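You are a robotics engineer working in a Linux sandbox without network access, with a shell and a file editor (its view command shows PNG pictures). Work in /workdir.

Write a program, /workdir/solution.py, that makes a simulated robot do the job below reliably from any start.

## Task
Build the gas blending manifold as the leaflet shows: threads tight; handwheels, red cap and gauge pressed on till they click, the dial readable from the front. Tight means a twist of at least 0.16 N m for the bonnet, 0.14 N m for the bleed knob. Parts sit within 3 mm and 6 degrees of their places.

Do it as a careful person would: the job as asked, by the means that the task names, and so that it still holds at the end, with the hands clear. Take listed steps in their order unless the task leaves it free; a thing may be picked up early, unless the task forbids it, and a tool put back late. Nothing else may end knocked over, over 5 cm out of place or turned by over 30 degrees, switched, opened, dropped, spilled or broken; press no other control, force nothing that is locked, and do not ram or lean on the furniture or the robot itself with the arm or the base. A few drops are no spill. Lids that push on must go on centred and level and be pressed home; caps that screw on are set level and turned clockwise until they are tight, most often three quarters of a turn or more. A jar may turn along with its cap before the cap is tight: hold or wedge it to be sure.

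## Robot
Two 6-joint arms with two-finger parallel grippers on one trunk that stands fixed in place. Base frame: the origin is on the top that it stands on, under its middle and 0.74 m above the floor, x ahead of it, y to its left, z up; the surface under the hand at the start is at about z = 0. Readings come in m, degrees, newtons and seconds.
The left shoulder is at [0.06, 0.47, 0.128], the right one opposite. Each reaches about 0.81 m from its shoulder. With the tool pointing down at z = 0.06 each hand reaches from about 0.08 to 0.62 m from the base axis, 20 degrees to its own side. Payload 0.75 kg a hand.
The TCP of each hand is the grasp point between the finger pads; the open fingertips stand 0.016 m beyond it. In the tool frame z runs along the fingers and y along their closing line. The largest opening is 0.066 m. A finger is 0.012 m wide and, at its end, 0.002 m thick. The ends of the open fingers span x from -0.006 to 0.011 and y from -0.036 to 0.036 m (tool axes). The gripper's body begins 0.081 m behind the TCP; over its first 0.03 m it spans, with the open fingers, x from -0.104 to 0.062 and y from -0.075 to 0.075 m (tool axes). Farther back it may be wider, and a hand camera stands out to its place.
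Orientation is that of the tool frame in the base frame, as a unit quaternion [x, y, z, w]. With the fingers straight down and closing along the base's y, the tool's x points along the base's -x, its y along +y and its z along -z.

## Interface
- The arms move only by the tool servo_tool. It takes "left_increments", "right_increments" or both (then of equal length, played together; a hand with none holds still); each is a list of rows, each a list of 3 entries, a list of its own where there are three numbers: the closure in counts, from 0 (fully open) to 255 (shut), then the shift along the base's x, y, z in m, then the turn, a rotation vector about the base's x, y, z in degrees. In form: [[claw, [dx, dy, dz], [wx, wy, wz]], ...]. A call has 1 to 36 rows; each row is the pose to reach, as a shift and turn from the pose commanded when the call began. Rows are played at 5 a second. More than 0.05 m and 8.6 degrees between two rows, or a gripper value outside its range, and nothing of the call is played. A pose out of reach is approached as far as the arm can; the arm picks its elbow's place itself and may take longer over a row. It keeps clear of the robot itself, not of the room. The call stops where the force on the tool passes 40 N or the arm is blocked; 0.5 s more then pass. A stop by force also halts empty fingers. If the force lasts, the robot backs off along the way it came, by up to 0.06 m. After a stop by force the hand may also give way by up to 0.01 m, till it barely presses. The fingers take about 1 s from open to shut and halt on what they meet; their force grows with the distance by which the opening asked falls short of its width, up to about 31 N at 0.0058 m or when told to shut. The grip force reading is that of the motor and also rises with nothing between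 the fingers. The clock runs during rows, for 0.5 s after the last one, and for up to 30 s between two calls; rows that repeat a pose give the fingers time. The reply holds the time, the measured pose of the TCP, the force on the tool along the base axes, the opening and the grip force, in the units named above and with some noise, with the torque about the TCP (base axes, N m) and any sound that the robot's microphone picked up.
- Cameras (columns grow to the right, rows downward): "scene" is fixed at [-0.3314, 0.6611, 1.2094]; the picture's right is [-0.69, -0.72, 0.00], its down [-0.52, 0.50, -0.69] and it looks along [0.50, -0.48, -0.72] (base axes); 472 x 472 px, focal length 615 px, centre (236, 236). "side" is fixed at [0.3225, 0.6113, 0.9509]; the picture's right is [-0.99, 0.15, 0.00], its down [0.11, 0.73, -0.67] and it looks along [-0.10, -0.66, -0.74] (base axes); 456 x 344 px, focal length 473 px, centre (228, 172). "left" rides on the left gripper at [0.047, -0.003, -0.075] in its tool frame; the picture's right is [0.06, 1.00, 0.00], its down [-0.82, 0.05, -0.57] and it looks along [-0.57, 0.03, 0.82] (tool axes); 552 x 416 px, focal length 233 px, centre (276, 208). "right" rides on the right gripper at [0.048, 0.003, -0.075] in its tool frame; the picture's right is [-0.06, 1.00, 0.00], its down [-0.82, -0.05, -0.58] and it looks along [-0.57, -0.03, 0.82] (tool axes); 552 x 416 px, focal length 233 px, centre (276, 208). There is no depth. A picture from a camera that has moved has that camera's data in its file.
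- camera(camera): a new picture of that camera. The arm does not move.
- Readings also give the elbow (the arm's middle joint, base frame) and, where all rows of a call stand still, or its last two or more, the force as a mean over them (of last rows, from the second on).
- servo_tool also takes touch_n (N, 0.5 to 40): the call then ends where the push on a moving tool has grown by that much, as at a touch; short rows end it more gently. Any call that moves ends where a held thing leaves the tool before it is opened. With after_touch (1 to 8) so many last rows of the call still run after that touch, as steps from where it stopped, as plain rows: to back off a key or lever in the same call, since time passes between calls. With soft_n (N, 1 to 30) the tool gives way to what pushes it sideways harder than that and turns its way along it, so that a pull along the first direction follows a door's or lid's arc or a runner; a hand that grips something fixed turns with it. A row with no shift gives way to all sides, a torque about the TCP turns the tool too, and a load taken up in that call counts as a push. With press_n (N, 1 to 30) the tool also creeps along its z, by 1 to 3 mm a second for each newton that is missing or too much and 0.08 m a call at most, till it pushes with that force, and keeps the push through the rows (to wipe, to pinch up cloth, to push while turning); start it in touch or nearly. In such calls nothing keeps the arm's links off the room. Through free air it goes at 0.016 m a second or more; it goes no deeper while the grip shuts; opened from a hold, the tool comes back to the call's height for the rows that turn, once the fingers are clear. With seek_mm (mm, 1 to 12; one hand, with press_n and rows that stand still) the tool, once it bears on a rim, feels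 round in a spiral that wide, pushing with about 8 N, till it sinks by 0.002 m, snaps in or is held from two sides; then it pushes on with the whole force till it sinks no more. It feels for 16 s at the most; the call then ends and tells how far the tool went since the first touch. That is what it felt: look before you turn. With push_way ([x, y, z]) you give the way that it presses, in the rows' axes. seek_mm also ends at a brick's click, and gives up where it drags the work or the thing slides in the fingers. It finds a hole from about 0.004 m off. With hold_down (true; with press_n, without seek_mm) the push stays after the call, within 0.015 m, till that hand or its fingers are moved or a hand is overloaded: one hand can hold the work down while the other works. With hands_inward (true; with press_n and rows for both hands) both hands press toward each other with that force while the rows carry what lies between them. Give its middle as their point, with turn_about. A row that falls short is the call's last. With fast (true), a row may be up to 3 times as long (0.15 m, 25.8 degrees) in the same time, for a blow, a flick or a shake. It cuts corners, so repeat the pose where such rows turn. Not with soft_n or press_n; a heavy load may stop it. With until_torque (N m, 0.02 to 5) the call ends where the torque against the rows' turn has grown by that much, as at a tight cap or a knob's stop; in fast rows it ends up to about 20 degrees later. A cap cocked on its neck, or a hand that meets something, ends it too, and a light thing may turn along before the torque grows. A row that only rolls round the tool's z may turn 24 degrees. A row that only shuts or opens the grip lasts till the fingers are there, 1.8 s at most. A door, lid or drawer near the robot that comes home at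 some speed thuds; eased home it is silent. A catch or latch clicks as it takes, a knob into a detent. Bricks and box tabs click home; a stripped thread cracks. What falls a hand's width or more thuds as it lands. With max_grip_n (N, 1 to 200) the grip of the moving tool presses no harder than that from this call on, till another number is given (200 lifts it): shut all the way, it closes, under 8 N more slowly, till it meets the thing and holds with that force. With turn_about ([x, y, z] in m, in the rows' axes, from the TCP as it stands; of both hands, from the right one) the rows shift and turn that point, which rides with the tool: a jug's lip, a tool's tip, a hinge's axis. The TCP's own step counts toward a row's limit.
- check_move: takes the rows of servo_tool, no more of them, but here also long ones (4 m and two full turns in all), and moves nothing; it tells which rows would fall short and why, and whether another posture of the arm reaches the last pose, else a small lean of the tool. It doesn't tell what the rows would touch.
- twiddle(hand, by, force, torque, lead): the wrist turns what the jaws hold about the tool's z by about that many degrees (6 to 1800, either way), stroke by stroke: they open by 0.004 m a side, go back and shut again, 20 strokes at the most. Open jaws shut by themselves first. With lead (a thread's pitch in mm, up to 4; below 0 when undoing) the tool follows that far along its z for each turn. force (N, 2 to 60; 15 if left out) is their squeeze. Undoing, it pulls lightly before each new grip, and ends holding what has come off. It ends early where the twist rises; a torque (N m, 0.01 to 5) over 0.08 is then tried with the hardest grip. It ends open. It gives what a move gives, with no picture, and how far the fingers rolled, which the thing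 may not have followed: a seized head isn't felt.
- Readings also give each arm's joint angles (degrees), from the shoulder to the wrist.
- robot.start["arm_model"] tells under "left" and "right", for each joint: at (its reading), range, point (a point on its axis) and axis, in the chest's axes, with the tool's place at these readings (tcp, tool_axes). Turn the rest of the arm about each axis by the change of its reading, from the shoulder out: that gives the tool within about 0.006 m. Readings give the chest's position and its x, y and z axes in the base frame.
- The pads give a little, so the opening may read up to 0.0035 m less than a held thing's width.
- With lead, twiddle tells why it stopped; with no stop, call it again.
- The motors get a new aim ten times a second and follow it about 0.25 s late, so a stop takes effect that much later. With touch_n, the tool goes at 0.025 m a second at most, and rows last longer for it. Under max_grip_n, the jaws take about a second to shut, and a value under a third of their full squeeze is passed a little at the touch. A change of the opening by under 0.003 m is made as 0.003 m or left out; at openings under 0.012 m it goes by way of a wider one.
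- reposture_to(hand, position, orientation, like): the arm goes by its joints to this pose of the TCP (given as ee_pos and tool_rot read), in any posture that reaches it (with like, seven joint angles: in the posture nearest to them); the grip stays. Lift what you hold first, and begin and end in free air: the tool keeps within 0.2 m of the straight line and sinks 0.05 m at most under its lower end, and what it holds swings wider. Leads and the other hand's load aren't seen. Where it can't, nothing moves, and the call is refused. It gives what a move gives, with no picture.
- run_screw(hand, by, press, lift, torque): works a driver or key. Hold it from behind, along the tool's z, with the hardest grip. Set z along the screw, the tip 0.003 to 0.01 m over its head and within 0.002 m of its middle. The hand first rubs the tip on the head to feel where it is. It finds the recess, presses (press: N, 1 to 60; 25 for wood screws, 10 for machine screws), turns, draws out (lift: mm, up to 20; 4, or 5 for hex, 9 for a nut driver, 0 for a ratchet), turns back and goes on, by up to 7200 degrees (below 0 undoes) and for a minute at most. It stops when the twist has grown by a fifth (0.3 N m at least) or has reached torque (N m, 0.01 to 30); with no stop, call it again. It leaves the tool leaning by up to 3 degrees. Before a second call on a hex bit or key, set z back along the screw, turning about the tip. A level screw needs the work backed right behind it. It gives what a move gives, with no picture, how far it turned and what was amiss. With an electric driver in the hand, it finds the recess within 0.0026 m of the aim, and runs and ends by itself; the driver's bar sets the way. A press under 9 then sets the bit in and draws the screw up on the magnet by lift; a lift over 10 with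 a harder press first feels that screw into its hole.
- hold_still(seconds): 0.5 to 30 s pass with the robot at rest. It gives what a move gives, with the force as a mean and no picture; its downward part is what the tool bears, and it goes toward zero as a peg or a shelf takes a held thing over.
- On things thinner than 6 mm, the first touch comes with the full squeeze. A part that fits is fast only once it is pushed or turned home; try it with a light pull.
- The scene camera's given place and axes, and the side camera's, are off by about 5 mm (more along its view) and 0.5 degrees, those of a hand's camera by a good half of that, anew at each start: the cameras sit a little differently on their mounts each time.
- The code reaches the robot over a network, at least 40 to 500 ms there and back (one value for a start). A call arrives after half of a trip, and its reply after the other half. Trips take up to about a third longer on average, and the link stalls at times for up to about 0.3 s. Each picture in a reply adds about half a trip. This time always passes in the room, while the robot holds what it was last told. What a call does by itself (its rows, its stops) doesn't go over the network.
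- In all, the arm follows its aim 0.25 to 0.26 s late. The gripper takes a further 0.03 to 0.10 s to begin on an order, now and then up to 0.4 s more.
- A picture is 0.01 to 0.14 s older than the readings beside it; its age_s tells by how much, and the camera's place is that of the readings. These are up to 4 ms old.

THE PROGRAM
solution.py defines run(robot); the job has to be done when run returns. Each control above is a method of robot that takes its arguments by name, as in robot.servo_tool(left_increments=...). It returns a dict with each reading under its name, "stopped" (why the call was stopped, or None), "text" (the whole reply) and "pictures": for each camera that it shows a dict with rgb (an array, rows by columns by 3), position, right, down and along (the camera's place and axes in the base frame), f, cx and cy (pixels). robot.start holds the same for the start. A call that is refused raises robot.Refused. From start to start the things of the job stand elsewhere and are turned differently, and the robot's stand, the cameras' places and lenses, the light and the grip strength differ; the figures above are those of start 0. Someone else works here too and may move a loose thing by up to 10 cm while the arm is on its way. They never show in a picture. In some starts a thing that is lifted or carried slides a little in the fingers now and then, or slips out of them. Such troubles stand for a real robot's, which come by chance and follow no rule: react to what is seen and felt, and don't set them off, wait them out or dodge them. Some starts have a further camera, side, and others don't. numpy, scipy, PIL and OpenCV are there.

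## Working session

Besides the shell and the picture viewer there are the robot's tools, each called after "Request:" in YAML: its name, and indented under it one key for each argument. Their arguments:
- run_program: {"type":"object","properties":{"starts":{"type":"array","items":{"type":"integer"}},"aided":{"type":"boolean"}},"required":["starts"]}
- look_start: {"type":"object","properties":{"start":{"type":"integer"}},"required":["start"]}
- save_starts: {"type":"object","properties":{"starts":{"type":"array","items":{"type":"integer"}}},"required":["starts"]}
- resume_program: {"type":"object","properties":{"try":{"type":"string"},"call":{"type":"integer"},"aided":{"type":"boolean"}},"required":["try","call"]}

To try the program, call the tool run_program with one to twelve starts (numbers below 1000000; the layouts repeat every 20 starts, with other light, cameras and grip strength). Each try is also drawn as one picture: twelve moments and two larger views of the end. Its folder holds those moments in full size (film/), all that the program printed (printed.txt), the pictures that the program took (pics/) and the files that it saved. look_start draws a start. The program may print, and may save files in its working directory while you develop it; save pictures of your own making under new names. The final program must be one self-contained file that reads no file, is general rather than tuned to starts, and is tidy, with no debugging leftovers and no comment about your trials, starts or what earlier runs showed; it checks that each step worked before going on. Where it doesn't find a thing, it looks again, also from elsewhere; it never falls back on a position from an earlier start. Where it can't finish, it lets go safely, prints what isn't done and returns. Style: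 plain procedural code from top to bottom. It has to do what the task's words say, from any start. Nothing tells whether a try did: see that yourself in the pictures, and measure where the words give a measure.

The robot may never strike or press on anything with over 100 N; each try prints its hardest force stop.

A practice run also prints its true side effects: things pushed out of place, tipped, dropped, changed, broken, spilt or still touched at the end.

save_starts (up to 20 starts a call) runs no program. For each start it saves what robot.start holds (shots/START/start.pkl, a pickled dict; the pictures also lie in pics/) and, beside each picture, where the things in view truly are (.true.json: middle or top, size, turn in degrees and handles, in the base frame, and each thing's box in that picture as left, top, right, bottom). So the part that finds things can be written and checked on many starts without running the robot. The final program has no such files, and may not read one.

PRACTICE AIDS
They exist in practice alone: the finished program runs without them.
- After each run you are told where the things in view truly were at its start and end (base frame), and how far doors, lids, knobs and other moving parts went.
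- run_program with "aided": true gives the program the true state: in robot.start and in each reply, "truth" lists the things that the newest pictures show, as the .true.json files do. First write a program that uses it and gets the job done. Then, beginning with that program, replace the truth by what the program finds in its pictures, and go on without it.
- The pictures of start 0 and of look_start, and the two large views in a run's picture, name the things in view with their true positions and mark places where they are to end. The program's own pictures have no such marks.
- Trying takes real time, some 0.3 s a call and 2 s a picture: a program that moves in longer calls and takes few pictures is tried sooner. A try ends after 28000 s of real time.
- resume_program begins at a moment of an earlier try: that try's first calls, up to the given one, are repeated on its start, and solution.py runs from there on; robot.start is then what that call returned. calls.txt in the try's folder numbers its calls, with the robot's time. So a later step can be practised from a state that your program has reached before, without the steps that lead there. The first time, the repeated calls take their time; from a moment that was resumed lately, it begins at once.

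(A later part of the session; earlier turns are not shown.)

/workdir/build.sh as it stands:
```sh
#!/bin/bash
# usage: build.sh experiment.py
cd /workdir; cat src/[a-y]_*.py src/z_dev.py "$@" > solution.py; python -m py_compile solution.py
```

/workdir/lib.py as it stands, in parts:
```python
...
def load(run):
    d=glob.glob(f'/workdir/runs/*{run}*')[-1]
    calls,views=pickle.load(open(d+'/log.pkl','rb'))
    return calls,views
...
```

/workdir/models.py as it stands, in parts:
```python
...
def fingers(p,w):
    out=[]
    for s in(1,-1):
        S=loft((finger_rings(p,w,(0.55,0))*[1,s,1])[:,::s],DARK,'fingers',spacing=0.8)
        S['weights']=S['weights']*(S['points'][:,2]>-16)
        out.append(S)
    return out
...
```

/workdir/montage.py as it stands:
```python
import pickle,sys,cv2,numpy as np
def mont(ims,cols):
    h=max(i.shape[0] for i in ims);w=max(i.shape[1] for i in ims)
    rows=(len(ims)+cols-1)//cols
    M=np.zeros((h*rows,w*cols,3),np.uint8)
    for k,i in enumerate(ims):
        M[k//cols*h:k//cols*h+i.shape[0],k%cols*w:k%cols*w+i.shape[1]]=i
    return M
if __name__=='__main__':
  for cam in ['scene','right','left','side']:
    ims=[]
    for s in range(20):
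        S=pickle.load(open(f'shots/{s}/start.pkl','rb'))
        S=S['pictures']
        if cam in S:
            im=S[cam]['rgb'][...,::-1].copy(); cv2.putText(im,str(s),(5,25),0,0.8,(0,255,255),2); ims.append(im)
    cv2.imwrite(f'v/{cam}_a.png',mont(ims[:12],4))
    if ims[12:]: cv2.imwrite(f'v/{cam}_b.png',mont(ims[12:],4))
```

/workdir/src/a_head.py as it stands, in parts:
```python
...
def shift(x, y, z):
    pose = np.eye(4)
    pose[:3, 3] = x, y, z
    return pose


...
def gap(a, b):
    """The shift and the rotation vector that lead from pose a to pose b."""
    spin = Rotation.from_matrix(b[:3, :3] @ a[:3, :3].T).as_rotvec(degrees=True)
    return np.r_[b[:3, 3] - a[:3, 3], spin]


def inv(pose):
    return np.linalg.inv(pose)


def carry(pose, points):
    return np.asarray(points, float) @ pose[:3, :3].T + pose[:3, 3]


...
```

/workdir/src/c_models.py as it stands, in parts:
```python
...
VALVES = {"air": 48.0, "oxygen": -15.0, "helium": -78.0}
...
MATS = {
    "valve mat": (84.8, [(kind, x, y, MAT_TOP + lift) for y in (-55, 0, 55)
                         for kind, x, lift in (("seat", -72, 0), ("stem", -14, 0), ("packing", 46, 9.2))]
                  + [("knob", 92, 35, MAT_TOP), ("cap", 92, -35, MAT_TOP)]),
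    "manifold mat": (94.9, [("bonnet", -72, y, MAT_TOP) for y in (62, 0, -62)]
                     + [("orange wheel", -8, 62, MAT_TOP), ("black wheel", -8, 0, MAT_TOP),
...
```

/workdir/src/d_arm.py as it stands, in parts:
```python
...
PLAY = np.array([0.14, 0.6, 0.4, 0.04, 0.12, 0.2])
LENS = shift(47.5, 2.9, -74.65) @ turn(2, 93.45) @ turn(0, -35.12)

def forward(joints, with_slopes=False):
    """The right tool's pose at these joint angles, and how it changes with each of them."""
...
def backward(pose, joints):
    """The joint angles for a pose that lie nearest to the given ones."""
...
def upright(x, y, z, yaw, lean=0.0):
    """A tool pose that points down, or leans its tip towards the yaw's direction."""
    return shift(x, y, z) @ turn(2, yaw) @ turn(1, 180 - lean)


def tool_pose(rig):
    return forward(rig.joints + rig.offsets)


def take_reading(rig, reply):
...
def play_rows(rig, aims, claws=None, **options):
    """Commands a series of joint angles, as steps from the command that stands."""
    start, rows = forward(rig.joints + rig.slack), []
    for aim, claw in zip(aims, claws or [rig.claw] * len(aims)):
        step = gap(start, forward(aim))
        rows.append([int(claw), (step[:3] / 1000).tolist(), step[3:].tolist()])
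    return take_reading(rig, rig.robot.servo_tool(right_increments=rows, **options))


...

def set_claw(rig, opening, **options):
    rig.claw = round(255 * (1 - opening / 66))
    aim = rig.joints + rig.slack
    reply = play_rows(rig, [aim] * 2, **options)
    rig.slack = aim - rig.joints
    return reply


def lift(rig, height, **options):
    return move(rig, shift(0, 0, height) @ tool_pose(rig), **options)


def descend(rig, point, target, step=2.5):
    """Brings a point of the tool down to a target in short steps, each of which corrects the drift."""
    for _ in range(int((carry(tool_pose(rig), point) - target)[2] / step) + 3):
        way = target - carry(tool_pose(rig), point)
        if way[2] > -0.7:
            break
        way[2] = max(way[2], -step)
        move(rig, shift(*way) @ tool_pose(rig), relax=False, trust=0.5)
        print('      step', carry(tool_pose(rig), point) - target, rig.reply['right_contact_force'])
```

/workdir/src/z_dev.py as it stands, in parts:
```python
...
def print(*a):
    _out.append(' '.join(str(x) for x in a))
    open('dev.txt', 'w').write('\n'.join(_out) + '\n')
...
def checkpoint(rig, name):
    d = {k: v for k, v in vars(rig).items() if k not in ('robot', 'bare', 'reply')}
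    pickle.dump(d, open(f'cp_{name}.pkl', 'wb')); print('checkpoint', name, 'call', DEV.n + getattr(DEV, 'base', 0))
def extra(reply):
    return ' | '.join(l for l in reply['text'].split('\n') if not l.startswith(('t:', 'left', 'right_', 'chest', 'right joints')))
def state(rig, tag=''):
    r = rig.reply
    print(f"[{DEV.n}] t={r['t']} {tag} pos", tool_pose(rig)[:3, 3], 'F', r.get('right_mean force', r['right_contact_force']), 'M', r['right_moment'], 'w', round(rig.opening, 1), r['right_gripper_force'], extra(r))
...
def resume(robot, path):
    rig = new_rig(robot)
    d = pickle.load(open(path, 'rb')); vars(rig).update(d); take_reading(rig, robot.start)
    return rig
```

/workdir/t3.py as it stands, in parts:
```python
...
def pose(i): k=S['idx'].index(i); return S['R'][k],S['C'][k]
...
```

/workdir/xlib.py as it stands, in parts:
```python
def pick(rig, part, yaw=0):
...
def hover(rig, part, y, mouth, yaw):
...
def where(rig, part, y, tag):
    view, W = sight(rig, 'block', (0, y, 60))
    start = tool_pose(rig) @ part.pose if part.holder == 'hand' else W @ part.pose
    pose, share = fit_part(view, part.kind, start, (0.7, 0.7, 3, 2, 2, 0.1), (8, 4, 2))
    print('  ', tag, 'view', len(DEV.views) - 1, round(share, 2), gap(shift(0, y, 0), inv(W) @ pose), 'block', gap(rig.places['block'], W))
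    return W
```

View /workdir/v/a.png

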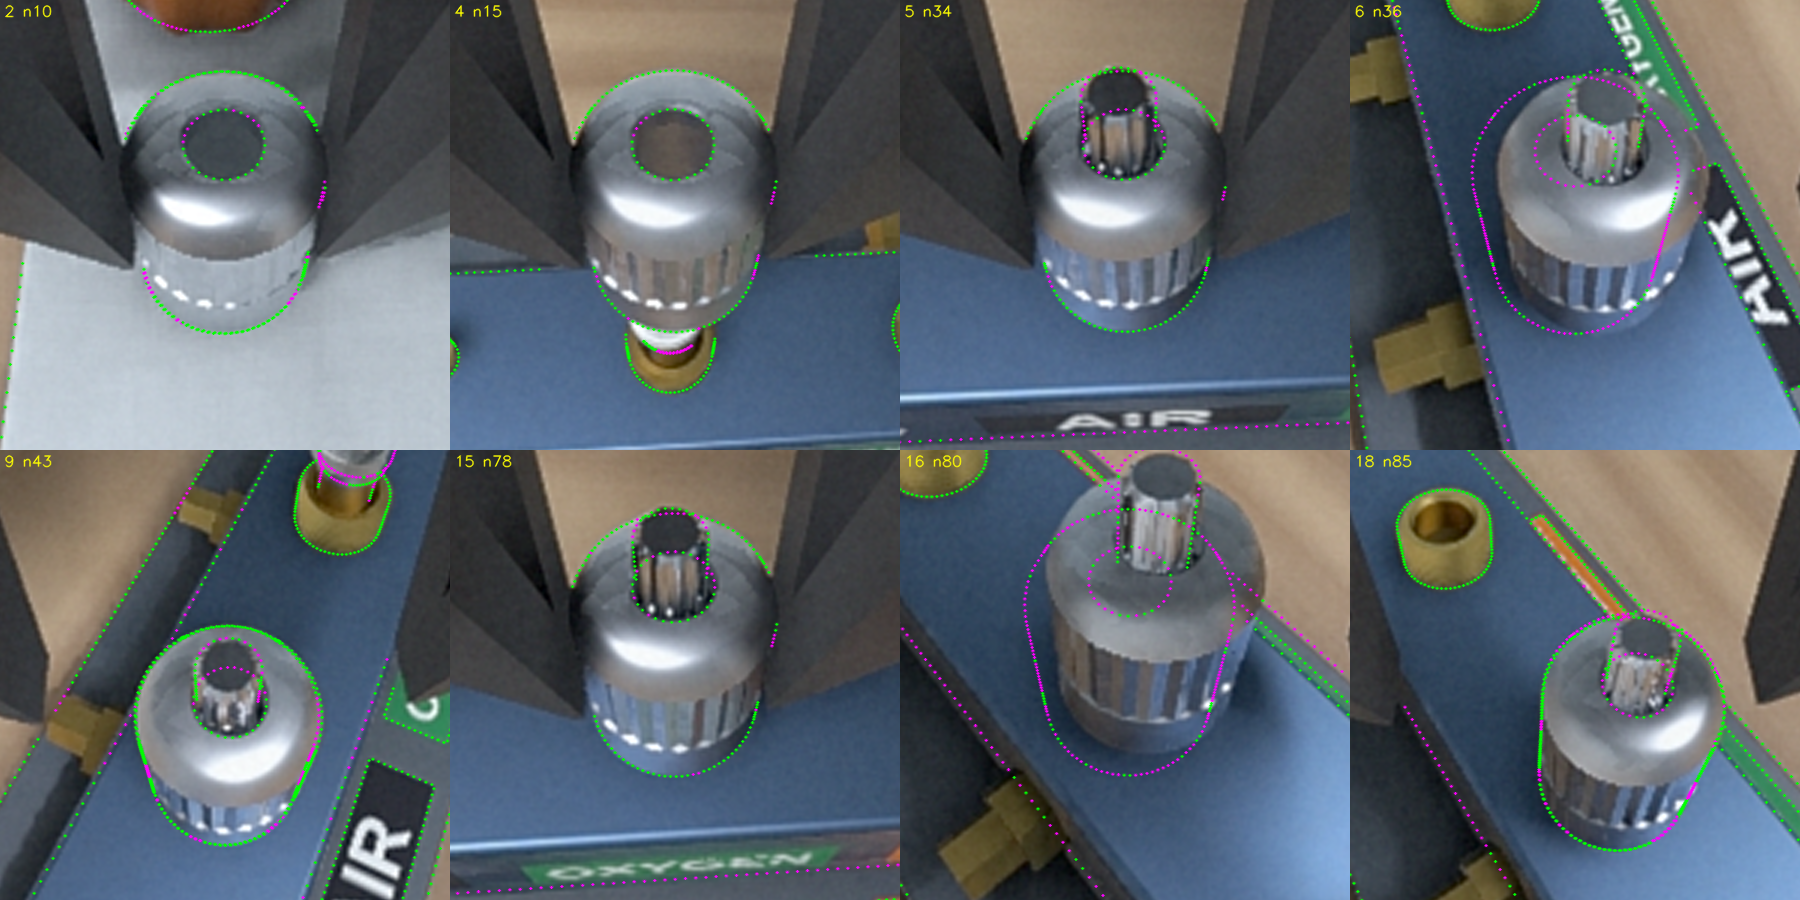

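```bash
cd /workdir && python - <<'E'
exec(open('/workdir/lib.py').read())
for s in range(20):
    S=pickle.load(open(f'shots/{s}/start.pkl','rb')); print(s,S['right_ee_pos'],S['right_tool_rot'],S['right_joint angles'])
S=pickle.load(open(f'shots/1/start.pkl','rb'))
calls,_=load('010_start1'); c2,_=load('013_start1')
R=upright(0,0,0,0)[:3,:3]; p=1000*np.array(S['right_ee_pos'])
for n,(name,k,o) in enumerate(calls+c2[:33]):
    if name=='servo_tool' and 'right_increments' in k:
        c,d,w=k['right_increments'][-1]; p=p+1000*np.array(d); R=Rotation.from_rotvec(w,degrees=True).as_matrix()@R
        P=shift(*1000*np.array(o['right_ee_pos'])); P[:3,:3]=Rotation.from_quat(o['right_tool_rot']).as_matrix()
        C=shift(*p); C[:3,:3]=R
        q=backward(P,np.delete(o['right_joint angles'],2))
        if n<26 or n>172: print(n+1,gap(P,C),backward(C,q)-q)
E
```

```text
0 [0.2838, -0.3075, 0.3422] [-0.001, 1.0, -0.004, -0.005] [36.0, -11.3, 0.0, 80.2, 0.0, 111.9, 35.9]
1 [0.3505, -0.4005, 0.274] [0.0, 1.0, -0.002, -0.007] [13.5, -10.4, 0.0, 92.7, -0.1, 98.6, 13.4]
2 [0.2842, -0.3073, 0.3271] [-0.001, 1.0, -0.004, -0.004] [36.0, -12.3, 0.0, 84.2, -0.1, 108.8, 35.9]
3 [0.3218, -0.3571, 0.257] [0.0, 1.0, -0.003, -0.005] [23.4, -13.4, 0.0, 99.0, 0.0, 95.1, 23.3]
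4 [0.3054, -0.2862, 0.3329] [-0.001, 1.0, -0.004, -0.004] [36.9, -6.3, 0.0, 76.8, -0.1, 110.2, 36.7]
5 [0.3388, -0.3899, 0.326] [0.0, 1.0, -0.002, -0.005] [16.0, -10.0, 0.0, 82.1, 0.0, 108.6, 16.0]
6 [0.3176, -0.3632, 0.2691] [-0.003, 1.0, -0.004, -0.005] [22.6, -14.4, 0.0, 97.6, -0.1, 97.6, 22.3]
7 [0.3459, -0.3536, 0.2915] [-0.001, 1.0, -0.003, -0.006] [22.2, -8.1, 0.0, 86.9, -0.1, 101.9, 22.0]
8 [0.2838, -0.307, 0.3145] [-0.001, 1.0, -0.004, -0.005] [36.0, -13.0, 0.0, 87.5, 0.1, 106.3, 35.9]
9 [0.2764, -0.3137, 0.3538] [-0.002, 1.0, -0.003, -0.005] [35.8, -12.3, 0.0, 78.8, 0.1, 114.2, 35.6]
10 [0.3788, -0.4223, 0.2969] [-0.001, 1.0, 0.0, -0.007] [8.5, -5.3, 0.0, 82.9, 0.1, 103.2, 8.4]
11 [0.3513, -0.3892, 0.3052] [-0.001, 1.0, -0.003, -0.005] [15.6, -8.7, 0.0, 85.0, -0.2, 104.5, 15.4]
12 [0.2844, -0.3074, 0.3435] [0.0, 1.0, -0.004, -0.004] [36.0, -11.2, 0.0, 79.9, -0.1, 112.1, 35.9]
13 [0.2447, -0.3398, 0.3569] [-0.001, 1.0, -0.004, -0.004] [35.2, -19.5, 0.0, 84.6, 0.0, 115.5, 35.1]
14 [0.2804, -0.3099, 0.3202] [-0.002, 1.0, -0.003, -0.006] [35.9, -13.5, 0.0, 86.8, 0.2, 107.5, 35.8]
15 [0.3552, -0.4516, 0.2755] [-0.001, 1.0, -0.001, -0.006] [3.6, -11.0, 0.0, 93.1, -0.1, 98.6, 3.5]
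16 [0.3699, -0.4448, 0.296] [-0.001, 1.0, -0.002, -0.006] [4.7, -7.5, 0.0, 85.4, -0.2, 102.8, 4.6]
17 [0.4125, -0.4193, 0.2657] [-0.001, 1.0, -0.001, -0.007] [8.2, 0.4, 0.0, 82.4, 0.0, 98.1, 8.0]
18 [0.3685, -0.4241, 0.2718] [-0.001, 1.0, 0.0, -0.007] [8.4, -8.0, 0.0, 90.7, 0.1, 98.2, 8.3]
19 [0.2828, -0.3086, 0.321] [-0.002, 1.0, -0.004, -0.005] [36.0, -13.0, 0.0, 86.1, -0.1, 107.7, 35.8]
1 [ 1.6   1.    2.5   0.92 -1.26  0.  ] [ 0.02 -0.65  0.26 -0.12 -1.16  0.02]
3 [ 0.34  1.86  3.41  1.15 -0.75  0.14] [ 0.13 -0.62  0.29 -0.33 -0.96  0.5 ]
5 [ 0.73  2.41  1.99  0.72 -1.   -0.07] [ 0.29 -0.53  0.19 -0.01 -0.87  0.42]
7 [ 1.36  3.03  3.51  1.32 -0.97  0.18] [ 0.01 -0.59  0.14  0.41 -1.15 -0.29]
9 [ 2.35 -1.37  7.14  1.24 -0.56  0.1 ] [-0.3  -1.25  1.05  0.05 -1.21 -0.2 ]
11 [ 2.54  0.46 -0.42 -0.17 -1.02  0.23] [ 0.18 -0.24  0.3   0.06 -1.09  0.02]
13 [ 1.35  3.16  6.9   1.44 -0.39  0.04] [-0.09 -0.6  -0.06  0.21 -0.84 -0.19]
15 [ 1.89  4.33  5.01  1.3  -0.58  0.27] [-0.06 -0.22 -0.25  0.   -0.97 -0.3 ]
17 [ 1.46  1.24 -2.09  0.5  -0.13  0.1 ] [-0.17  0.32  0.14  0.2  -1.   -0.36]
19 [ 1.46  1.44 -1.69  0.59 -0.07  0.12] [-0.21  0.29  0.12  0.44 -1.01 -0.58]
21 [ 1.29  2.93 10.33  1.96 -0.51  0.18] [-0.15 -0.92 -0.09  0.36 -1.03 -0.39]
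22 [-0.    1.25  2.29  0.83 -0.56  0.59] [-0.05 -0.51  0.38  0.01 -1.   -0.4 ]
24 [ 1.64 -0.35 -3.44  0.6  -0.05 -0.01] [-0.52  0.3   0.59  0.21 -1.53 -0.28]
26 [ 0.51 -0.09 -3.29  0.17 -0.1   0.15] [-0.16  0.34  0.45 -0.2  -1.02  0.05]
174 [ 1.92  1.13  2.04  0.62 -0.63 -0.04] [-0.12 -0.14 -0.01 -0.09 -0.73  0.08]
175 [ 0.89 -0.31 -0.97  0.15 -0.88  0.08] [-0.25 -0.38  0.49  0.11 -1.02 -0.31]
177 [ 1.34 -1.08 -3.9   0.24 -0.04  0.02] [-0.63  0.92  0.25  0.26 -1.26 -0.74]
179 [ 7.69 -0.07  0.17  0.22 -0.95  0.06] [-0.31  0.96 -0.74  0.2  -1.21 -0.42]
180 [ 0.93  0.47 -4.2   0.26 -0.12  0.08] [-0.14  0.84  0.37  0.25 -1.36 -0.29]
181 [ 0.7   0.09 -4.33  0.27 -0.12  0.03] [-0.28  0.83  0.42  0.27 -1.4  -0.4 ]
182 [ 0.77 -0.82 -4.02  0.26 -0.09  0.03] [-0.56  0.81  0.36  0.29 -1.31 -0.69]
183 [ 1.27 -0.32 -3.32  0.17 -0.44  0.04] [-0.29  0.54  0.41  0.12 -1.42 -0.32]
185 [ 2.91  0.35 -0.25  0.19 -0.64  0.1 ] [-0.11  0.15 -0.03  0.17 -0.78 -0.17]
186 [ 0.94  1.54  2.96  1.38 -0.82  0.09] [-0.09 -0.82  0.45  0.23 -1.23 -0.15]
188 [ 0.77  0.72 -2.38  0.85 -0.19  0.22] [-0.24 -0.18  0.69  0.4  -1.33 -0.49]
190 [-0.22  1.57 -2.77  0.76 -0.21  0.3 ] [ 0.01 -0.1   0.69  0.31 -1.33 -0.3 ]
191 [ 0.1   1.65 -2.56  0.84 -0.21  0.28] [-0.05 -0.1   0.64  0.36 -1.36 -0.36]
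192 [ 1.34  0.56 -2.35  0.38 -0.12 -0.06] [-0.19  0.16  0.28  0.14 -0.82 -0.12]
193 [ 1.97  0.69 -2.94  0.62 -0.24  0.25] [-0.29  0.12  0.45  0.21 -1.25 -0.55]
194 [ 1.47  0.07 -3.18  0.63 -0.17  0.12] [-0.33  0.04  0.61  0.27 -1.28 -0.47]
195 [ 1.86  0.28 -2.09  0.51 -0.19  0.17] [-0.3   0.08  0.33  0.19 -0.96 -0.49]
196 [ 1.66  0.15 -2.9   0.58 -0.29  0.18] [-0.27  0.04  0.57  0.14 -1.27 -0.44]
197 [ 0.96  0.   -2.7   0.69 -0.1   0.2 ] [-0.32 -0.05  0.63  0.38 -1.21 -0.6 ]
198 [-0.76  1.21 -3.18  0.67 -0.17  0.1 ] [ 0.05 -0.05  0.74  0.28 -1.32 -0.08]
199 [-1.27  0.91 -3.03  0.56 -0.18  0.23] [ 0.12 -0.11  0.78  0.21 -1.23 -0.12]
200 [-1.27  1.39 -3.56  0.73 -0.15  0.31] [ 0.1  -0.07  0.85  0.35 -1.46 -0.27]
201 [-0.47  1.57 -2.83  0.68 -0.17  0.25] [ 0.05  0.01  0.59  0.3  -1.25 -0.26]
202 [ 0.03  1.18 -3.33  0.67 -0.26  0.39] [-0.01  0.02  0.69  0.22 -1.43 -0.42]
203 [ 0.01  0.67 -3.12  0.43 -0.06  0.28] [-0.07  0.12  0.5   0.24 -1.02 -0.39]
204 [-0.11  1.14 -3.12  0.57 -0.16 -0.05] [-0.    0.09  0.55  0.23 -1.18  0.01]
205 [-0.44  0.62 -2.71  0.47 -0.15 -0.17] [ 0.02  0.01  0.58  0.16 -1.04  0.17]
206 [-0.57  0.4  -3.31  0.34 -0.04  0.09] [ 0.01  0.11  0.57  0.19 -0.97 -0.12]
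207 [-0.4   0.79 -5.01  0.69 -0.11  0.24] [-0.08  0.15  0.9   0.38 -1.67 -0.41]
```

```bash
cd /workdir && python - <<'E'
exec(open('/workdir/lib.py').read())
for run,s in [('006_start1',1),('006_start2',2),('007_start7',7),('010_start2',2),('005_start5',5),('005_start9',9),('005_start10',10),('005_start13',13)]:
    S=pickle.load(open(f'shots/{s}/start.pkl','rb'))
    try: calls,_=load(run)
    except Exception as e: print(run,e); continue
    R=upright(0,0,0,0)[:3,:3]; p=1000*np.array(S['right_ee_pos']); D=[]
    for n,(name,k,o) in enumerate(calls):
        if name=='servo_tool' and 'right_increments' in k:
            c,d,w=k['right_increments'][-1]; p=p+1000*np.array(d); R=Rotation.from_rotvec(w,degrees=True).as_matrix()@R
            P=shift(*1000*np.array(o['right_ee_pos'])); P[:3,:3]=Rotation.from_quat(o['right_tool_rot']).as_matrix()
            C=shift(*p); C[:3,:3]=R
            q=backward(P,np.delete(o['right_joint angles'],2)); D.append(backward(C,q)-q)
    print(run,np.mean(D,0),np.std(D,0),len(D))
E
```

```text
006_start1 [-0.04 -0.24  0.16 -0.22 -1.03  0.36] [0.15 0.27 0.23 0.39 0.17 0.44] 40
006_start2 [-0.06 -0.2  -0.1  -0.05 -0.71  0.22] [0.13 0.28 0.22 0.18 0.13 0.22] 40
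007_start7 [-0.06 -0.42  0.01  0.01 -0.94  0.18] [0.15 0.58 0.39 0.23 0.26 0.28] 213
010_start2 [-0.11  0.19 -0.17 -0.16 -0.64  0.21] [0.17 0.51 0.34 0.28 0.31 0.39] 105
005_start5 too many values to unpack (expected 2)
005_start9 too many values to unpack (expected 2)
005_start10 too many values to unpack (expected 2)
005_start13 too many values to unpack (expected 2)
```

```bash
cd /workdir && python - <<'E'
s=open('src/d_arm.py').read()
s=s.replace('''LENS = shift''','''SAG = np.array([0.0, -0.2, 0.0, 0.0, -0.85, 0.0])
LENS = shift''')
s=s.replace('''    start, rows = forward(rig.joints + rig.slack), []
    for aim, claw in zip(aims, claws or [rig.claw] * len(aims)):
        step = gap(start, forward(aim))''','''    start, rows = forward(rig.joints + rig.slack + SAG), []
    for aim, claw in zip(aims, claws or [rig.claw] * len(aims)):
        step = gap(start, forward(aim + SAG))''')
i=s.index('def set_claw'); j=s.index('def lift')
s=s[:i]+'''def set_claw(rig, opening, **options):
    """Eases the joints, then opens or shuts the fingers."""
    aim, before = rig.joints, rig.claw
    rig.claw = round(255 * (1 - min(opening, 66) / 66))
    reply = play_rows(rig, [aim] * 4, [before, before, rig.claw, rig.claw], **options)
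    rig.slack = aim - rig.joints
    return reply


'''+s[j:]
open('src/d_arm.py','w').write(s)
s=open('xlib.py').read()
s=s.replace("        print('      step'","        pass #")
open('xlib.py','w').write(s)
s=open('src/d_arm.py').read()
s=s.replace("        print('      step', carry(tool_pose(rig), point) - target, rig.reply['right_contact_force'])\n","")
open('src/d_arm.py','w').write(s)
E
cat > x5.py <<'E'
ROLL = np.array([0, 0, 0, 0, 0, 1.])
def roll(rig, by, step=8, **k):
    n = int(np.ceil(abs(by) / step)); a = rig.joints + rig.slack
    aims = [a + ROLL * by * (i + 1) / n for i in range(n)]
    r = play_rows(rig, aims, **k); rig.slack = aims[-1] - rig.joints
    if r['stopped']: rig.slack[5] = 0
    return r
def main(robot):
    rig = resume(robot, '/workdir/runs/010_start1/cp_packing.pkl')
    for p in rig.parts:
        if p.holder == 'block': p.pose[2, 3] = dict(seat=48.7, stem=63.2, packing=71)[p.kind]
    for y in list(VALVES.values())[:2]:
        part = next(p for p in rig.parts if p.kind == 'bonnet' and p.holder in MATS)
        pick(rig, part)
        W = hover(rig, part, y, 95, 0)
        descend(rig, part.pose[:3, 3], carry(W, (0, y, 70)), 6)
        descend(rig, part.pose[:3, 3], carry(W, (0, y, 52.5)), 3)
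        lift(rig, -2.0, relax=False, trust=0)
        P = lambda: (inv(W) @ tool_pose(rig) @ part.pose)[:3, 3] - [0, y, 0]
        state(rig, f'down {P()}')
        checkpoint(rig, f'set{y}')
        total = 0; done = False
        for stroke in range(4):
            while rig.joints[5] < 150 and not done:
                q = rig.joints[5]
                if y > 0: r = roll(rig, 20 if total < 260 else 4)
                else: r = roll(rig, 155 - q, until_torque=0.12)
                total += rig.joints[5] - q
                print(f'turned {total:.1f} lag {rig.slack[5]:.2f}', P(), r['right_contact_force'], r['right_moment'], r['right_gripper_force'], extra(r))
                done = abs(r['right_moment'][2]) > 0.6 or total > 460 or r['stopped']
            if done: break
            set_claw(rig, 38); roll(rig, -180); set_claw(rig, 0); state(rig, f'regrip {P()}')
        state(rig, 'end'); take_reading(rig, robot.hold_still(seconds=1)); state(rig, 'still')
        where(rig, part, y, 'turned')
        set_claw(rig, 50)
        part.holder, part.pose = 'block', shift(0, y, 50)
        lift(rig, 40)
        where(rig, part, y, 'released')
        lift(rig, 40)
    checkpoint(rig, 'bonnet')
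E
./build.sh xlib.py x5.py
```

```text
(no output)
```

Request:
resume_program:
  try: "010_start1"
  call: 174

```text
start 1: the program ran to its end; ended at 512 s after 143 calls; force stops 0; side effects: none; picture: runs/014_start1/film.png
truly, at the start (base frame, m): manifold block middle [0.302, -0.249, 0.033], turned -86.0 degrees; valve seat middle [0.248, 0.1, 0.017], turned -90.0 degrees; valve stem middle [0.306, 0.1, 0.024], turned -90.0 degrees; stem packing middle [0.366, 0.1, 0.02], turned -90.0 degrees; valve seat middle [0.248, 0.045, 0.017], turned -90.0 degrees; valve stem middle [0.306, 0.045, 0.024], turned -90.0 degrees; stem packing middle [0.366, 0.045, 0.02], turned -90.0 degrees; valve seat middle [0.248, -0.01, 0.017], turned -90.0 degrees; valve stem middle [0.306, -0.01, 0.024], turned -90.0 degrees; stem packing middle [0.366, -0.01, 0.02], turned -90.0 degrees; bonnet middle [0.248, -0.473, 0.025], turned -90.0 degrees; black handwheel middle [0.312, -0.535, 0.018], turned -90.0 degrees; bonnet middle [0.248, -0.535, 0.025], turned -90.0 degrees; green handwheel middle [0.312, -0.597, 0.018], turned -90.0 degrees; bonnet middle [0.248, -0.597, 0.025], turned -90.0 degrees; orange handwheel middle [0.312, -0.473, 0.018], turned -90.0 degrees
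truly, at the end (base frame, m): manifold block middle [0.302, -0.249, 0.033], turned -86.0 degrees; valve seat middle [0.248, 0.099, 0.017], turned -90.0 degrees; valve stem middle [0.306, 0.099, 0.024], turned -90.0 degrees; stem packing middle [0.366, 0.1, 0.02], turned -90.0 degrees; valve stem middle [0.304, -0.264, 0.08], turned -122.0 degrees; valve stem middle [0.299, -0.201, 0.08], turned -120.0 degrees; bonnet middle [0.299, -0.201, 0.067], turned 171.0 degrees; black handwheel middle [0.312, -0.535, 0.018], turned -90.0 degrees; bonnet middle [0.303, -0.264, 0.067], turned 153.0 degrees; green handwheel middle [0.312, -0.597, 0.018], turned -90.0 degrees; bonnet middle [0.248, -0.597, 0.025], turned -90.0 degrees; orange handwheel middle [0.312, -0.473, 0.018], turned -90.0 degrees; bleed knob middle [0.412, 0.08, 0.019], turned -90.0 degrees; red outlet cap middle [0.412, 0.01, 0.017], turned -90.0 degrees; line gauge middle [0.386, -0.535, 0.03], turned -90.0 degrees; manifold leaflet middle [0.58, -0.303, 0.133], turned -91.0 degrees
checkpoint bonnet call 143 real time 356
```

```bash
cd /workdir && cat $(ls -d runs/* | tail -1)/dev.txt
```

```text
pick bonnet view 0 share 0.81 off [-0.04  0.03  0.   -0.06  0.   -0.  ] mat [ 0.55 -0.56  1.28 -0.16 -0.48 -0.03]
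[8] t=304.4 closed pos [ 240.52 -464.91   42.65] F [2.17, 0.04, -0.66] M [0.07, -0.1, 0.0] w 25.1 32.9 
   gripped view 2 share 0.73 off [ 0.16 -0.06  0.   -0.22 -0.17 -0.  ]
   in hand vs nominal [ 0.26 -0.09 -0.01 -0.3  -0.58  0.2 ]
[10] t=308.9 lifted pos [ 241.02 -465.1   168.56] F [-0.3, -1.9, -1.2] M [0.04, 0.15, 0.0] w 25.1 32.6 
   refit view 4 0.78 [ 0.07 -0.08  0.3  -0.13 -0.41 -0.  ] tilt [-0.06 -0.05 -0.  ]
[28] t=330.2 down [-0.12 -0.16 52.06] pos [ 285.03 -192.12   85.68] F [1.3, 3.6, 11.8] M [-0.36, 0.24, -0.03] w 25.1 32.6 
checkpoint set48.0 call 28
turned 19.2 lag 0.56 [-0.07 -0.06 51.95] [-0.4, -0.9, 6.4] [0.12, -0.09, 0.05] 33.4 
turned 39.0 lag 0.71 [-0.06  0.09 51.77] [-3.1, -4.9, 5.7] [0.32, -0.17, 0.03] 32.6 
turned 59.0 lag 0.73 [ 0.   -0.01 51.73] [0.4, 0.2, 7.0] [-0.07, -0.12, 0.04] 32.9 
turned 79.4 lag 0.39 [ 0.07  0.01 51.53] [-2.8, -3.7, 6.0] [0.3, -0.27, 0.01] 33.0 
turned 98.9 lag 0.83 [ 0.06  0.02 51.47] [-1.3, -1.7, 4.9] [0.08, -0.33, 0.07] 32.9 
turned 118.8 lag 0.91 [ 0.14  0.04 51.38] [-3.3, -2.5, 3.6] [0.17, -0.29, 0.06] 32.3 
[37] t=348.1 regrip [-0.05 -0.07 51.9 ] pos [ 284.95 -191.98   85.52] F [0.76, 0.07, -0.42] M [-0.02, -0.17, -0.01] w 25.1 32.9 
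turned 138.1 lag 0.79 [-0.13 -0.05 51.8 ] [1.4, 0.3, 0.4] [-0.09, -0.16, 0.1] 33.3 
turned 158.0 lag 0.87 [-0.23  0.03 51.81] [1.4, 1.9, 0.6] [-0.14, -0.04, 0.11] 33.2 
turned 178.4 lag 0.49 [-0.34  0.09 51.69] [3.6, 2.5, -0.1] [0.05, 0.16, -0.01] 33.3 
turned 198.2 lag 0.68 [-0.33  0.13 51.68] [1.7, 1.1, 0.3] [-0.04, -0.14, 0.07] 33.1 
turned 218.1 lag 0.77 [-0.27  0.34 51.67] [1.1, -0.5, 0.0] [0.21, -0.23, 0.1] 33.5 
turned 238.1 lag 0.72 [-0.27  0.32 51.67] [1.6, 0.7, -0.9] [0.01, -0.16, 0.1] 32.4 
turned 258.2 lag 0.67 [-0.15  0.41 51.66] [0.7, 0.6, -0.4] [0.1, -0.22, 0.05] 33.0 
turned 278.4 lag 0.45 [-0.    0.41 51.57] [1.0, -0.2, -0.8] [-0.08, -0.2, 0.06] 32.9 
turned 282.1 lag 0.76 [ 0.01  0.45 51.58] [1.8, 0.5, 0.5] [0.09, -0.21, 0.01] 32.7 
turned 286.4 lag 0.41 [ 0.03  0.48 51.58] [-1.1, -2.0, -0.2] [0.14, -0.3, 0.01] 32.8 
turned 290.3 lag 0.57 [ 0.09  0.42 51.56] [-0.9, -1.7, 0.6] [0.14, -0.3, 0.01] 33.3 
[51] t=372.4 regrip [-0.07 -0.11 51.92] pos [ 284.95 -192.05   85.55] F [-0.48, -1.01, -0.61] M [0.11, -0.23, 0.01] w 25.1 32.5 
turned 293.7 lag 0.86 [-0.04 -0.17 51.9 ] [0.0, -2.0, -0.5] [0.21, -0.36, 0.03] 33.1 
turned 297.8 lag 0.78 [-0.1  -0.24 51.9 ] [0.1, -1.7, -0.3] [0.09, -0.26, 0.04] 33.4 
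turned 301.9 lag 0.70 [-0.21 -0.12 51.82] [-1.3, -0.9, -0.8] [0.13, -0.3, 0.04] 32.7 
turned 305.8 lag 0.73 [-0.21 -0.1  51.81] [-0.1, -1.0, 0.2] [0.15, -0.27, 0.05] 33.2 
turned 309.8 lag 0.77 [-0.27 -0.08 51.83] [1.0, -2.4, 0.1] [0.13, -0.24, 0.04] 33.2 
turned 313.7 lag 0.86 [-0.25 -0.15 51.8 ] [-1.0, -2.0, 0.3] [0.14, -0.24, 0.08] 33.0 
turned 317.5 lag 1.06 [-0.31 -0.13 51.82] [1.9, 1.4, 1.4] [-0.23, -0.16, 0.07] 33.4 
turned 321.6 lag 0.95 [-0.36 -0.11 51.74] [-0.4, 0.9, 1.1] [0.02, -0.24, 0.04] 32.9 
turned 325.9 lag 0.66 [-0.34 -0.09 51.73] [-0.7, -3.3, 0.2] [0.21, -0.24, 0.06] 33.2 
turned 330.5 lag 0.04 [-0.23 -0.   51.67] [4.3, 2.3, 1.3] [-0.06, 0.18, 0.03] 32.7 
turned 333.6 lag 0.95 [-0.28 -0.06 51.68] [4.3, 3.0, 2.5] [-0.23, 0.02, 0.09] 33.0 
turned 338.1 lag 0.48 [-0.25 -0.07 51.67] [-0.1, -1.6, 0.6] [0.19, -0.3, 0.08] 32.6 
turned 341.8 lag 0.80 [-0.29  0.05 51.69] [1.2, 2.4, 0.2] [-0.23, -0.19, 0.11] 32.7 
turned 345.9 lag 0.68 [-0.39  0.09 51.73] [2.5, 0.2, 0.8] [0.12, -0.15, 0.05] 33.5 
turned 350.2 lag 0.34 [-0.38  0.07 51.67] [3.9, 1.9, 0.4] [0.12, 0.06, 0.02] 33.2 
turned 353.7 lag 0.88 [-0.3   0.08 51.69] [2.2, 2.3, -0.6] [-0.13, -0.2, 0.1] 32.4 
turned 358.3 lag 0.31 [-0.38 -0.02 51.65] [1.6, 1.1, -1.0] [0.27, -0.24, 0.03] 32.9 
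turned 361.9 lag 0.70 [-0.44  0.22 51.7 ] [2.1, 0.6, -0.3] [0.03, -0.08, 0.03] 33.3 
turned 366.1 lag 0.48 [-0.39  0.2  51.67] [-0.8, -2.0, 0.7] [0.3, -0.2, 0.05] 32.9 
turned 369.7 lag 0.86 [-0.4   0.18 51.71] [3.7, 3.0, 0.1] [-0.14, -0.11, 0.08] 32.5 
turned 374.6 lag 0.01 [-0.35  0.17 51.65] [1.6, 1.5, 0.5] [0.01, -0.1, 0.08] 33.3 
turned 377.9 lag 0.68 [-0.42  0.24 51.58] [2.7, 3.8, -0.3] [-0.1, -0.1, 0.04] 32.9 
turned 382.2 lag 0.40 [-0.42  0.25 51.58] [3.0, 1.1, -0.5] [0.06, -0.07, 0.05] 33.2 
turned 386.2 lag 0.35 [-0.42  0.26 51.58] [1.3, 0.4, 0.5] [0.31, -0.22, 0.03] 33.0 
turned 389.9 lag 0.64 [-0.42  0.27 51.58] [-0.5, -1.0, 0.7] [0.26, -0.27, 0.06] 32.8 
turned 394.7 lag -0.08 [-0.28  0.25 51.61] [1.1, 1.8, -0.1] [0.16, 0.0, 0.01] 33.0 
turned 398.3 lag 0.27 [-0.34  0.32 51.64] [1.5, 0.6, -0.1] [0.19, -0.19, 0.08] 33.2 
turned 402.0 lag 0.55 [-0.32  0.32 51.64] [1.3, 0.4, -1.2] [0.23, -0.13, 0.09] 32.7 
turned 406.0 lag 0.58 [-0.37  0.38 51.66] [-1.0, -0.8, 0.1] [0.34, -0.29, 0.11] 33.2 
turned 410.2 lag 0.40 [-0.34  0.47 51.66] [1.6, 0.2, 0.0] [0.28, -0.22, 0.02] 33.1 
turned 414.2 lag 0.42 [-0.33  0.37 51.65] [-0.8, -1.5, -0.5] [0.32, -0.26, 0.1] 33.1 
turned 418.4 lag 0.15 [-0.3   0.45 51.64] [1.2, -1.0, -0.1] [0.25, -0.22, 0.06] 32.7 
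turned 422.1 lag 0.46 [-0.22  0.51 51.56] [1.1, 0.2, -0.5] [0.19, -0.17, 0.07] 33.2 
turned 426.2 lag 0.35 [-0.19  0.49 51.55] [2.2, 0.0, -0.2] [0.19, -0.18, 0.04] 33.4 
turned 430.2 lag 0.37 [-0.21  0.54 51.57] [0.2, -3.0, 0.4] [0.31, -0.3, 0.04] 32.9 
turned 434.3 lag 0.32 [-0.19  0.42 51.56] [-0.5, -1.3, -0.2] [0.27, -0.35, 0.1] 33.4 
turned 438.2 lag 0.37 [-0.14  0.49 51.54] [-0.4, -0.3, -0.5] [0.22, -0.3, 0.07] 32.7 
turned 442.0 lag 0.55 [-0.15  0.54 51.56] [-1.0, -2.1, 0.3] [0.36, -0.35, 0.09] 32.3 
turned 446.3 lag 0.31 [-0.11  0.5  51.54] [0.1, -1.9, 0.0] [0.27, -0.33, 0.03] 33.0 
turned 450.2 lag 0.38 [-0.01  0.54 51.55] [-0.4, -2.0, 0.2] [0.28, -0.39, 0.02] 32.8 
turned 454.1 lag 0.47 [-0.06  0.55 51.58] [-0.6, -2.7, -0.2] [0.28, -0.33, 0.06] 32.7 
turned 458.1 lag 0.50 [-0.02  0.51 51.56] [0.0, -1.4, -0.2] [0.11, -0.25, 0.06] 33.2 
turned 462.2 lag 0.40 [-0.    0.54 51.47] [0.9, 0.5, 0.2] [0.11, -0.19, 0.04] 33.7 
[94] t=418.2 end pos [ 284.93 -191.73   85.09] F [0.9, 0.5, 0.2] M [0.11, -0.19, 0.04] w 25.1 33.7 
[95] t=420.1 still pos [ 284.93 -191.73   85.09] F [1.09, -0.17, 0.09] M [0.13, -0.28, -0.01] w 25.1 32.8 
   turned view 5 0.7 [  -0.26    0.25   50.43   -1.14   -0.29 -102.52] block [-0.05 -0.39  0.1   0.01 -0.06 -0.04]
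   released view 6 0.7 [-0.1   0.06 50.72 -0.94 -0.36  0.  ] block [ 0.28 -0.18  0.03 -0.1  -0.07 -0.01]
pick bonnet view 7 share 0.83 off [ 0.08 -0.01  0.   -0.03 -0.05  0.  ] mat [ 0.7  -0.45  1.47 -0.3  -0.62 -0.03]
[108] t=440.4 closed pos [ 241.34 -526.37   42.57] F [2.13, -0.9, -0.73] M [0.06, 0.01, -0.03] w 25.1 33.2 
   gripped view 9 share 0.68 off [ 0.16 -0.06  0.03 -0.35 -0.19 -0.  ]
   in hand vs nominal [ 1.   -0.26  0.24 -0.49 -0.52 -0.17]
[110] t=444.9 lifted pos [ 241.29 -526.93  165.67] F [-4.3, 0.4, -3.9] M [0.02, -0.22, 0.01] w 25.1 33.5 
   refit view 11 0.76 [ 0.06 -0.02  0.39  0.06 -0.38 -0.  ] tilt [-0.26  0.04 -0.05]
[128] t=466.1 down [ 0.24 -0.33 52.1 ] pos [ 290.07 -255.12   85.53] F [1.4, -1.2, 9.8] M [-0.25, 0.29, -0.07] w 25.1 33.2 
checkpoint set-15.0 call 128
turned 120.2 lag 0.36 [ 0.48  0.38 51.34] [1.0, 0.0, 7.7] [-0.1, -0.05, -0.02] 33.1 
[132] t=479.8 regrip [ 1.1   0.39 51.84] pos [ 290.93 -255.05   85.26] F [-1.2, -0.73, -0.58] M [-0.04, -0.18, 0.01] w 25.1 33.4 
turned 300.7 lag 0.42 [ 0.34 -0.58 51.29] [2.3, 1.4, 0.9] [-0.09, -0.4, 0.06] 33.2 
[136] t=495.0 regrip [ 0.6  -0.74 51.78] pos [ 290.49 -256.02   85.2 ] F [-1.13, -0.59, -0.64] M [0.11, -0.18, 0.03] w 25.1 33.1 
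turned 481.1 lag 0.40 [ 0.97  0.97 51.06] [2.1, 1.4, -6.1] [0.3, -0.3, 0.01] 33.5 
[137] t=503.3 end pos [ 291.24 -253.8    84.49] F [2.1, 1.4, -6.1] M [0.3, -0.3, 0.01] w 25.1 33.5 
[138] t=505.2 still pos [ 291.23 -253.78   84.51] F [1.94, 1.8, -5.11] M [0.27, -0.3, 0.05] w 25.1 33.3 
   turned view 12 0.62 [  -0.      0.4    50.65   -0.48   -0.99 -120.34] block [-0.31 -0.37  0.3   0.09 -0.26 -0.1 ]
   released view 13 0.67 [ 0.07 -0.01 50.31 -0.98  0.09  0.  ] block [-0.11 -0.36  0.01 -0.07 -0.2  -0.03]
checkpoint bonnet call 143
```

```bash
cd /workdir && tail -3 runs/014_start1/calls.txt; cat > x5.py <<'E'
ROLL = np.array([0, 0, 0, 0, 0, 1.])
def roll(rig, by, step=8, **k):
    n = int(np.ceil(abs(by) / step)); a = rig.joints + rig.slack
    aims = [a + ROLL * by * (i + 1) / n for i in range(n)]
    r = play_rows(rig, aims, **k); rig.slack = aims[-1] - rig.joints
    if r['stopped']: rig.slack[5] = 0
    return r
def main(robot):
    rig = resume(robot, '/workdir/runs/014_start1/cp_set-15.0.pkl')
    y = -15; part = next(p for p in rig.parts if p.holder == 'hand')
    W = where(rig, part, y, 'start')
    P = lambda: (inv(W) @ tool_pose(rig) @ part.pose)[:3, 3] - [0, y, 0]
    total = 0
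    for stroke in range(12):
        q = rig.joints[5]
        r = roll(rig, 155 - q, until_torque=0.12)
        total += rig.joints[5] - q
        print(f'turned {total:.1f} lag {rig.slack[5]:.2f}', P(), r['right_contact_force'], r['right_moment'], r['right_gripper_force'], extra(r))
        where(rig, part, y, 'turned')
        if r['stopped']: break
        set_claw(rig, 38); roll(rig, -240); set_claw(rig, 0); lift(rig, -1.5, relax=False, trust=0); state(rig, f'regrip {P()}')
    checkpoint(rig, 'tight')
    for i in range(12):
        q = rig.joints[5]; r = roll(rig, 2); total += rig.joints[5] - q
        print(f'turned {total:.1f} lag {rig.slack[5]:.2f}', P(), r['right_contact_force'], r['right_moment'], r['right_gripper_force'], extra(r))
    where(rig, part, y, 'turned')
E
./build.sh xlib.py x5.py
```

```text
315 509.9 s servo_tool
316 510.2 s camera
317 512.3 s servo_tool
```

Request:
resume_program:
  try: "014_start1"
  call: 302

```text
start 1: the program ran to its end; ended at 576 s after 40 calls; force stops 0; side effects: blend bonnet oxygen is still touched; picture: runs/015_start1/film.png
truly, at the start (base frame, m): manifold block middle [0.302, -0.249, 0.033], turned -86.0 degrees; valve seat middle [0.248, 0.1, 0.017], turned -90.0 degrees; valve stem middle [0.306, 0.1, 0.024], turned -90.0 degrees; stem packing middle [0.366, 0.1, 0.02], turned -90.0 degrees; valve seat middle [0.248, 0.045, 0.017], turned -90.0 degrees; valve stem middle [0.306, 0.045, 0.024], turned -90.0 degrees; stem packing middle [0.366, 0.045, 0.02], turned -90.0 degrees; valve seat middle [0.248, -0.01, 0.017], turned -90.0 degrees; valve stem middle [0.306, -0.01, 0.024], turned -90.0 degrees; stem packing middle [0.366, -0.01, 0.02], turned -90.0 degrees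; bonnet middle [0.248, -0.473, 0.025], turned -90.0 degrees; black handwheel middle [0.312, -0.535, 0.018], turned -90.0 degrees; bonnet middle [0.248, -0.535, 0.025], turned -90.0 degrees; green handwheel middle [0.312, -0.597, 0.018], turned -90.0 degrees; bonnet middle [0.248, -0.597, 0.025], turned -90.0 degrees; orange handwheel middle [0.312, -0.473, 0.018], turned -90.0 degrees
truly, at the end (base frame, m): manifold block middle [0.302, -0.249, 0.033], turned -86.0 degrees; valve seat middle [0.248, 0.099, 0.017], turned -90.0 degrees; valve stem middle [0.306, 0.099, 0.024], turned -90.0 degrees; stem packing middle [0.366, 0.1, 0.02], turned -90.0 degrees; valve stem middle [0.304, -0.264, 0.08], turned -121.0 degrees; valve stem middle [0.299, -0.201, 0.08], turned -120.0 degrees; bonnet middle [0.299, -0.201, 0.067], turned 171.0 degrees; black handwheel middle [0.312, -0.535, 0.018], turned -90.0 degrees; bonnet middle [0.303, -0.264, 0.064], turned -86.0 degrees; green handwheel middle [0.312, -0.597, 0.018], turned -90.0 degrees; bonnet middle [0.248, -0.597, 0.025], turned -90.0 degrees; orange handwheel middle [0.312, -0.473, 0.018], turned -90.0 degrees; bleed knob middle [0.412, 0.08, 0.019], turned -90.0 degrees; red outlet cap middle [0.412, 0.01, 0.017], turned -90.0 degrees; line gauge middle [0.386, -0.535, 0.03], turned -90.0 degrees; manifold leaflet middle [0.58, -0.303, 0.133], turned -91.0 degrees
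   turned view 6 0.27 [   1.34    3.37   44.07   -2.95    2.97 -135.25] block [-0.18 -0.64  0.28 -0.14 -0.23  0.1 ] real time 660
```

```bash
cd /workdir && cat $(ls -d runs/* | tail -1)/dev.txt
```

```text
   start view 0 0.71 [-0.05 -0.12 51.72 -0.04 -0.73 -0.24] block [-0.8  -0.64  0.35 -0.04 -0.18 -0.06]
turned 120.0 lag 0.54 [ 0.65  0.61 50.49] [2.1, 1.5, 9.6] [-0.12, -0.03, -0.03] 32.9 
   turned view 1 0.62 [  -0.1     0.26   51.41   -1.26   -0.19 -120.66] block [-0.29 -0.39  0.14  0.08 -0.25 -0.04]
[7] t=484.6 regrip [ 0.51  1.29 51.16] pos [ 290.7  -254.56   85.28] F [-2.1, -2.0, 9.2] M [-0.03, -0.03, -0.03] w 25.1 33.3 
turned 360.2 lag 0.99 [-0.01 -0.68 49.46] [-1.1, -1.0, 7.3] [-0.13, -0.07, 0.02] 33.4 
   turned view 2 0.66 [  -0.36   -0.     48.93    0.56    1.   -120.45] block [-0.11 -0.52  0.37  0.12 -0.33 -0.07]
[13] t=506.2 regrip [ 1.44 -0.46 50.09] pos [ 292.08 -256.32   84.2 ] F [-4.7, -2.3, 11.0] M [-0.26, 0.08, -0.07] w 25.1 33.3 
turned 602.9 lag 1.35 [ 0.78  1.25 48.37] [-1.1, 0.6, 4.5] [-0.09, -0.34, 0.04] 33.2 
   turned view 3 0.67 [  -0.08    0.3    49.54   -0.71   -0.43 -121.21] block [-0.42 -0.44  0.59  0.08 -0.26 -0.07]
[19] t=529.1 regrip [ 0.45  0.79 48.83] pos [ 291.27 -255.16   82.93] F [-4.3, -2.5, 10.2] M [-0.16, -0.1, -0.01] w 25.1 32.8 
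turned 845.8 lag 0.52 [-0.23 -0.17 46.79] [-5.0, -4.6, 6.8] [0.18, -0.13, 0.01] 32.9 
   turned view 4 0.56 [  -0.44    0.04   47.41   -0.02    0.53 -122.18] block [-0.24 -0.41  0.12  0.01 -0.24  0.  ]
[25] t=551.1 regrip [ 1.32 -1.33 47.54] pos [ 292.82 -257.15   81.63] F [-4.1, -3.0, 10.7] M [-0.15, -0.05, 0.0] w 25.1 33.1 
turned 1081.4 lag 0.00 [ 0.46  1.61 45.22] [-1.1, -0.5, -0.5] [-0.08, -0.44, -0.32] 33.2 stopped in row 31 (right hand): the torque grew by the amount asked; the commanded pose is now the measured one
   turned view 5 0.46 [  -0.56    0.05   46.49   -3.67   -0.53 -115.2 ] block [-0.23 -0.36  0.34  0.07 -0.24 -0.13]
checkpoint tight call 27
turned 1081.5 lag 1.90 [ 0.46  1.61 45.22] [-1.7, -1.1, -0.2] [0.05, -0.34, -0.05] 32.5 
turned 1081.5 lag 3.90 [ 0.46  1.61 45.22] [-2.1, -1.6, 0.1] [0.19, -0.42, 0.29] 33.1 
turned 1082.8 lag 4.58 [ 0.55  1.7  45.22] [0.1, -1.3, 0.3] [-0.18, -0.21, 0.36] 32.5 
turned 1084.6 lag 4.72 [ 0.72  1.89 45.2 ] [-0.3, 0.6, 1.3] [-0.18, -0.21, 0.37] 33.3 
turned 1086.8 lag 4.55 [ 0.69  1.99 45.21] [0.5, -0.3, 1.9] [-0.17, -0.14, 0.33] 33.2 
turned 1088.7 lag 4.61 [ 0.84  1.98 45.18] [0.4, 0.7, 1.9] [-0.12, -0.16, 0.38] 32.9 
turned 1090.6 lag 4.78 [ 0.92  2.07 45.19] [0.8, -0.7, 0.1] [-0.18, -0.14, 0.37] 33.1 
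turned 1092.4 lag 4.93 [ 0.99  2.07 45.24] [-0.9, 0.1, -0.5] [-0.03, -0.11, 0.37] 32.5 
turned 1094.9 lag 4.44 [ 1.42  2.54 45.22] [4.2, 1.5, 1.6] [-0.16, -0.01, 0.32] 33.4 
turned 1097.2 lag 4.16 [ 1.68  2.81 44.85] [2.0, 1.4, 0.4] [-0.02, -0.02, 0.33] 33.7 
turned 1100.2 lag 3.11 [ 2.43  2.95 45.13] [1.7, 1.6, -0.3] [-0.06, -0.15, 0.17] 33.2 
turned 1101.6 lag 3.75 [ 2.69  3.21 45.13] [3.6, 2.4, -0.1] [-0.09, -0.14, 0.23] 33.1 
   turned view 6 0.27 [   1.34    3.37   44.07   -2.95    2.97 -135.25] block [-0.18 -0.64  0.28 -0.14 -0.23  0.1 ]
```

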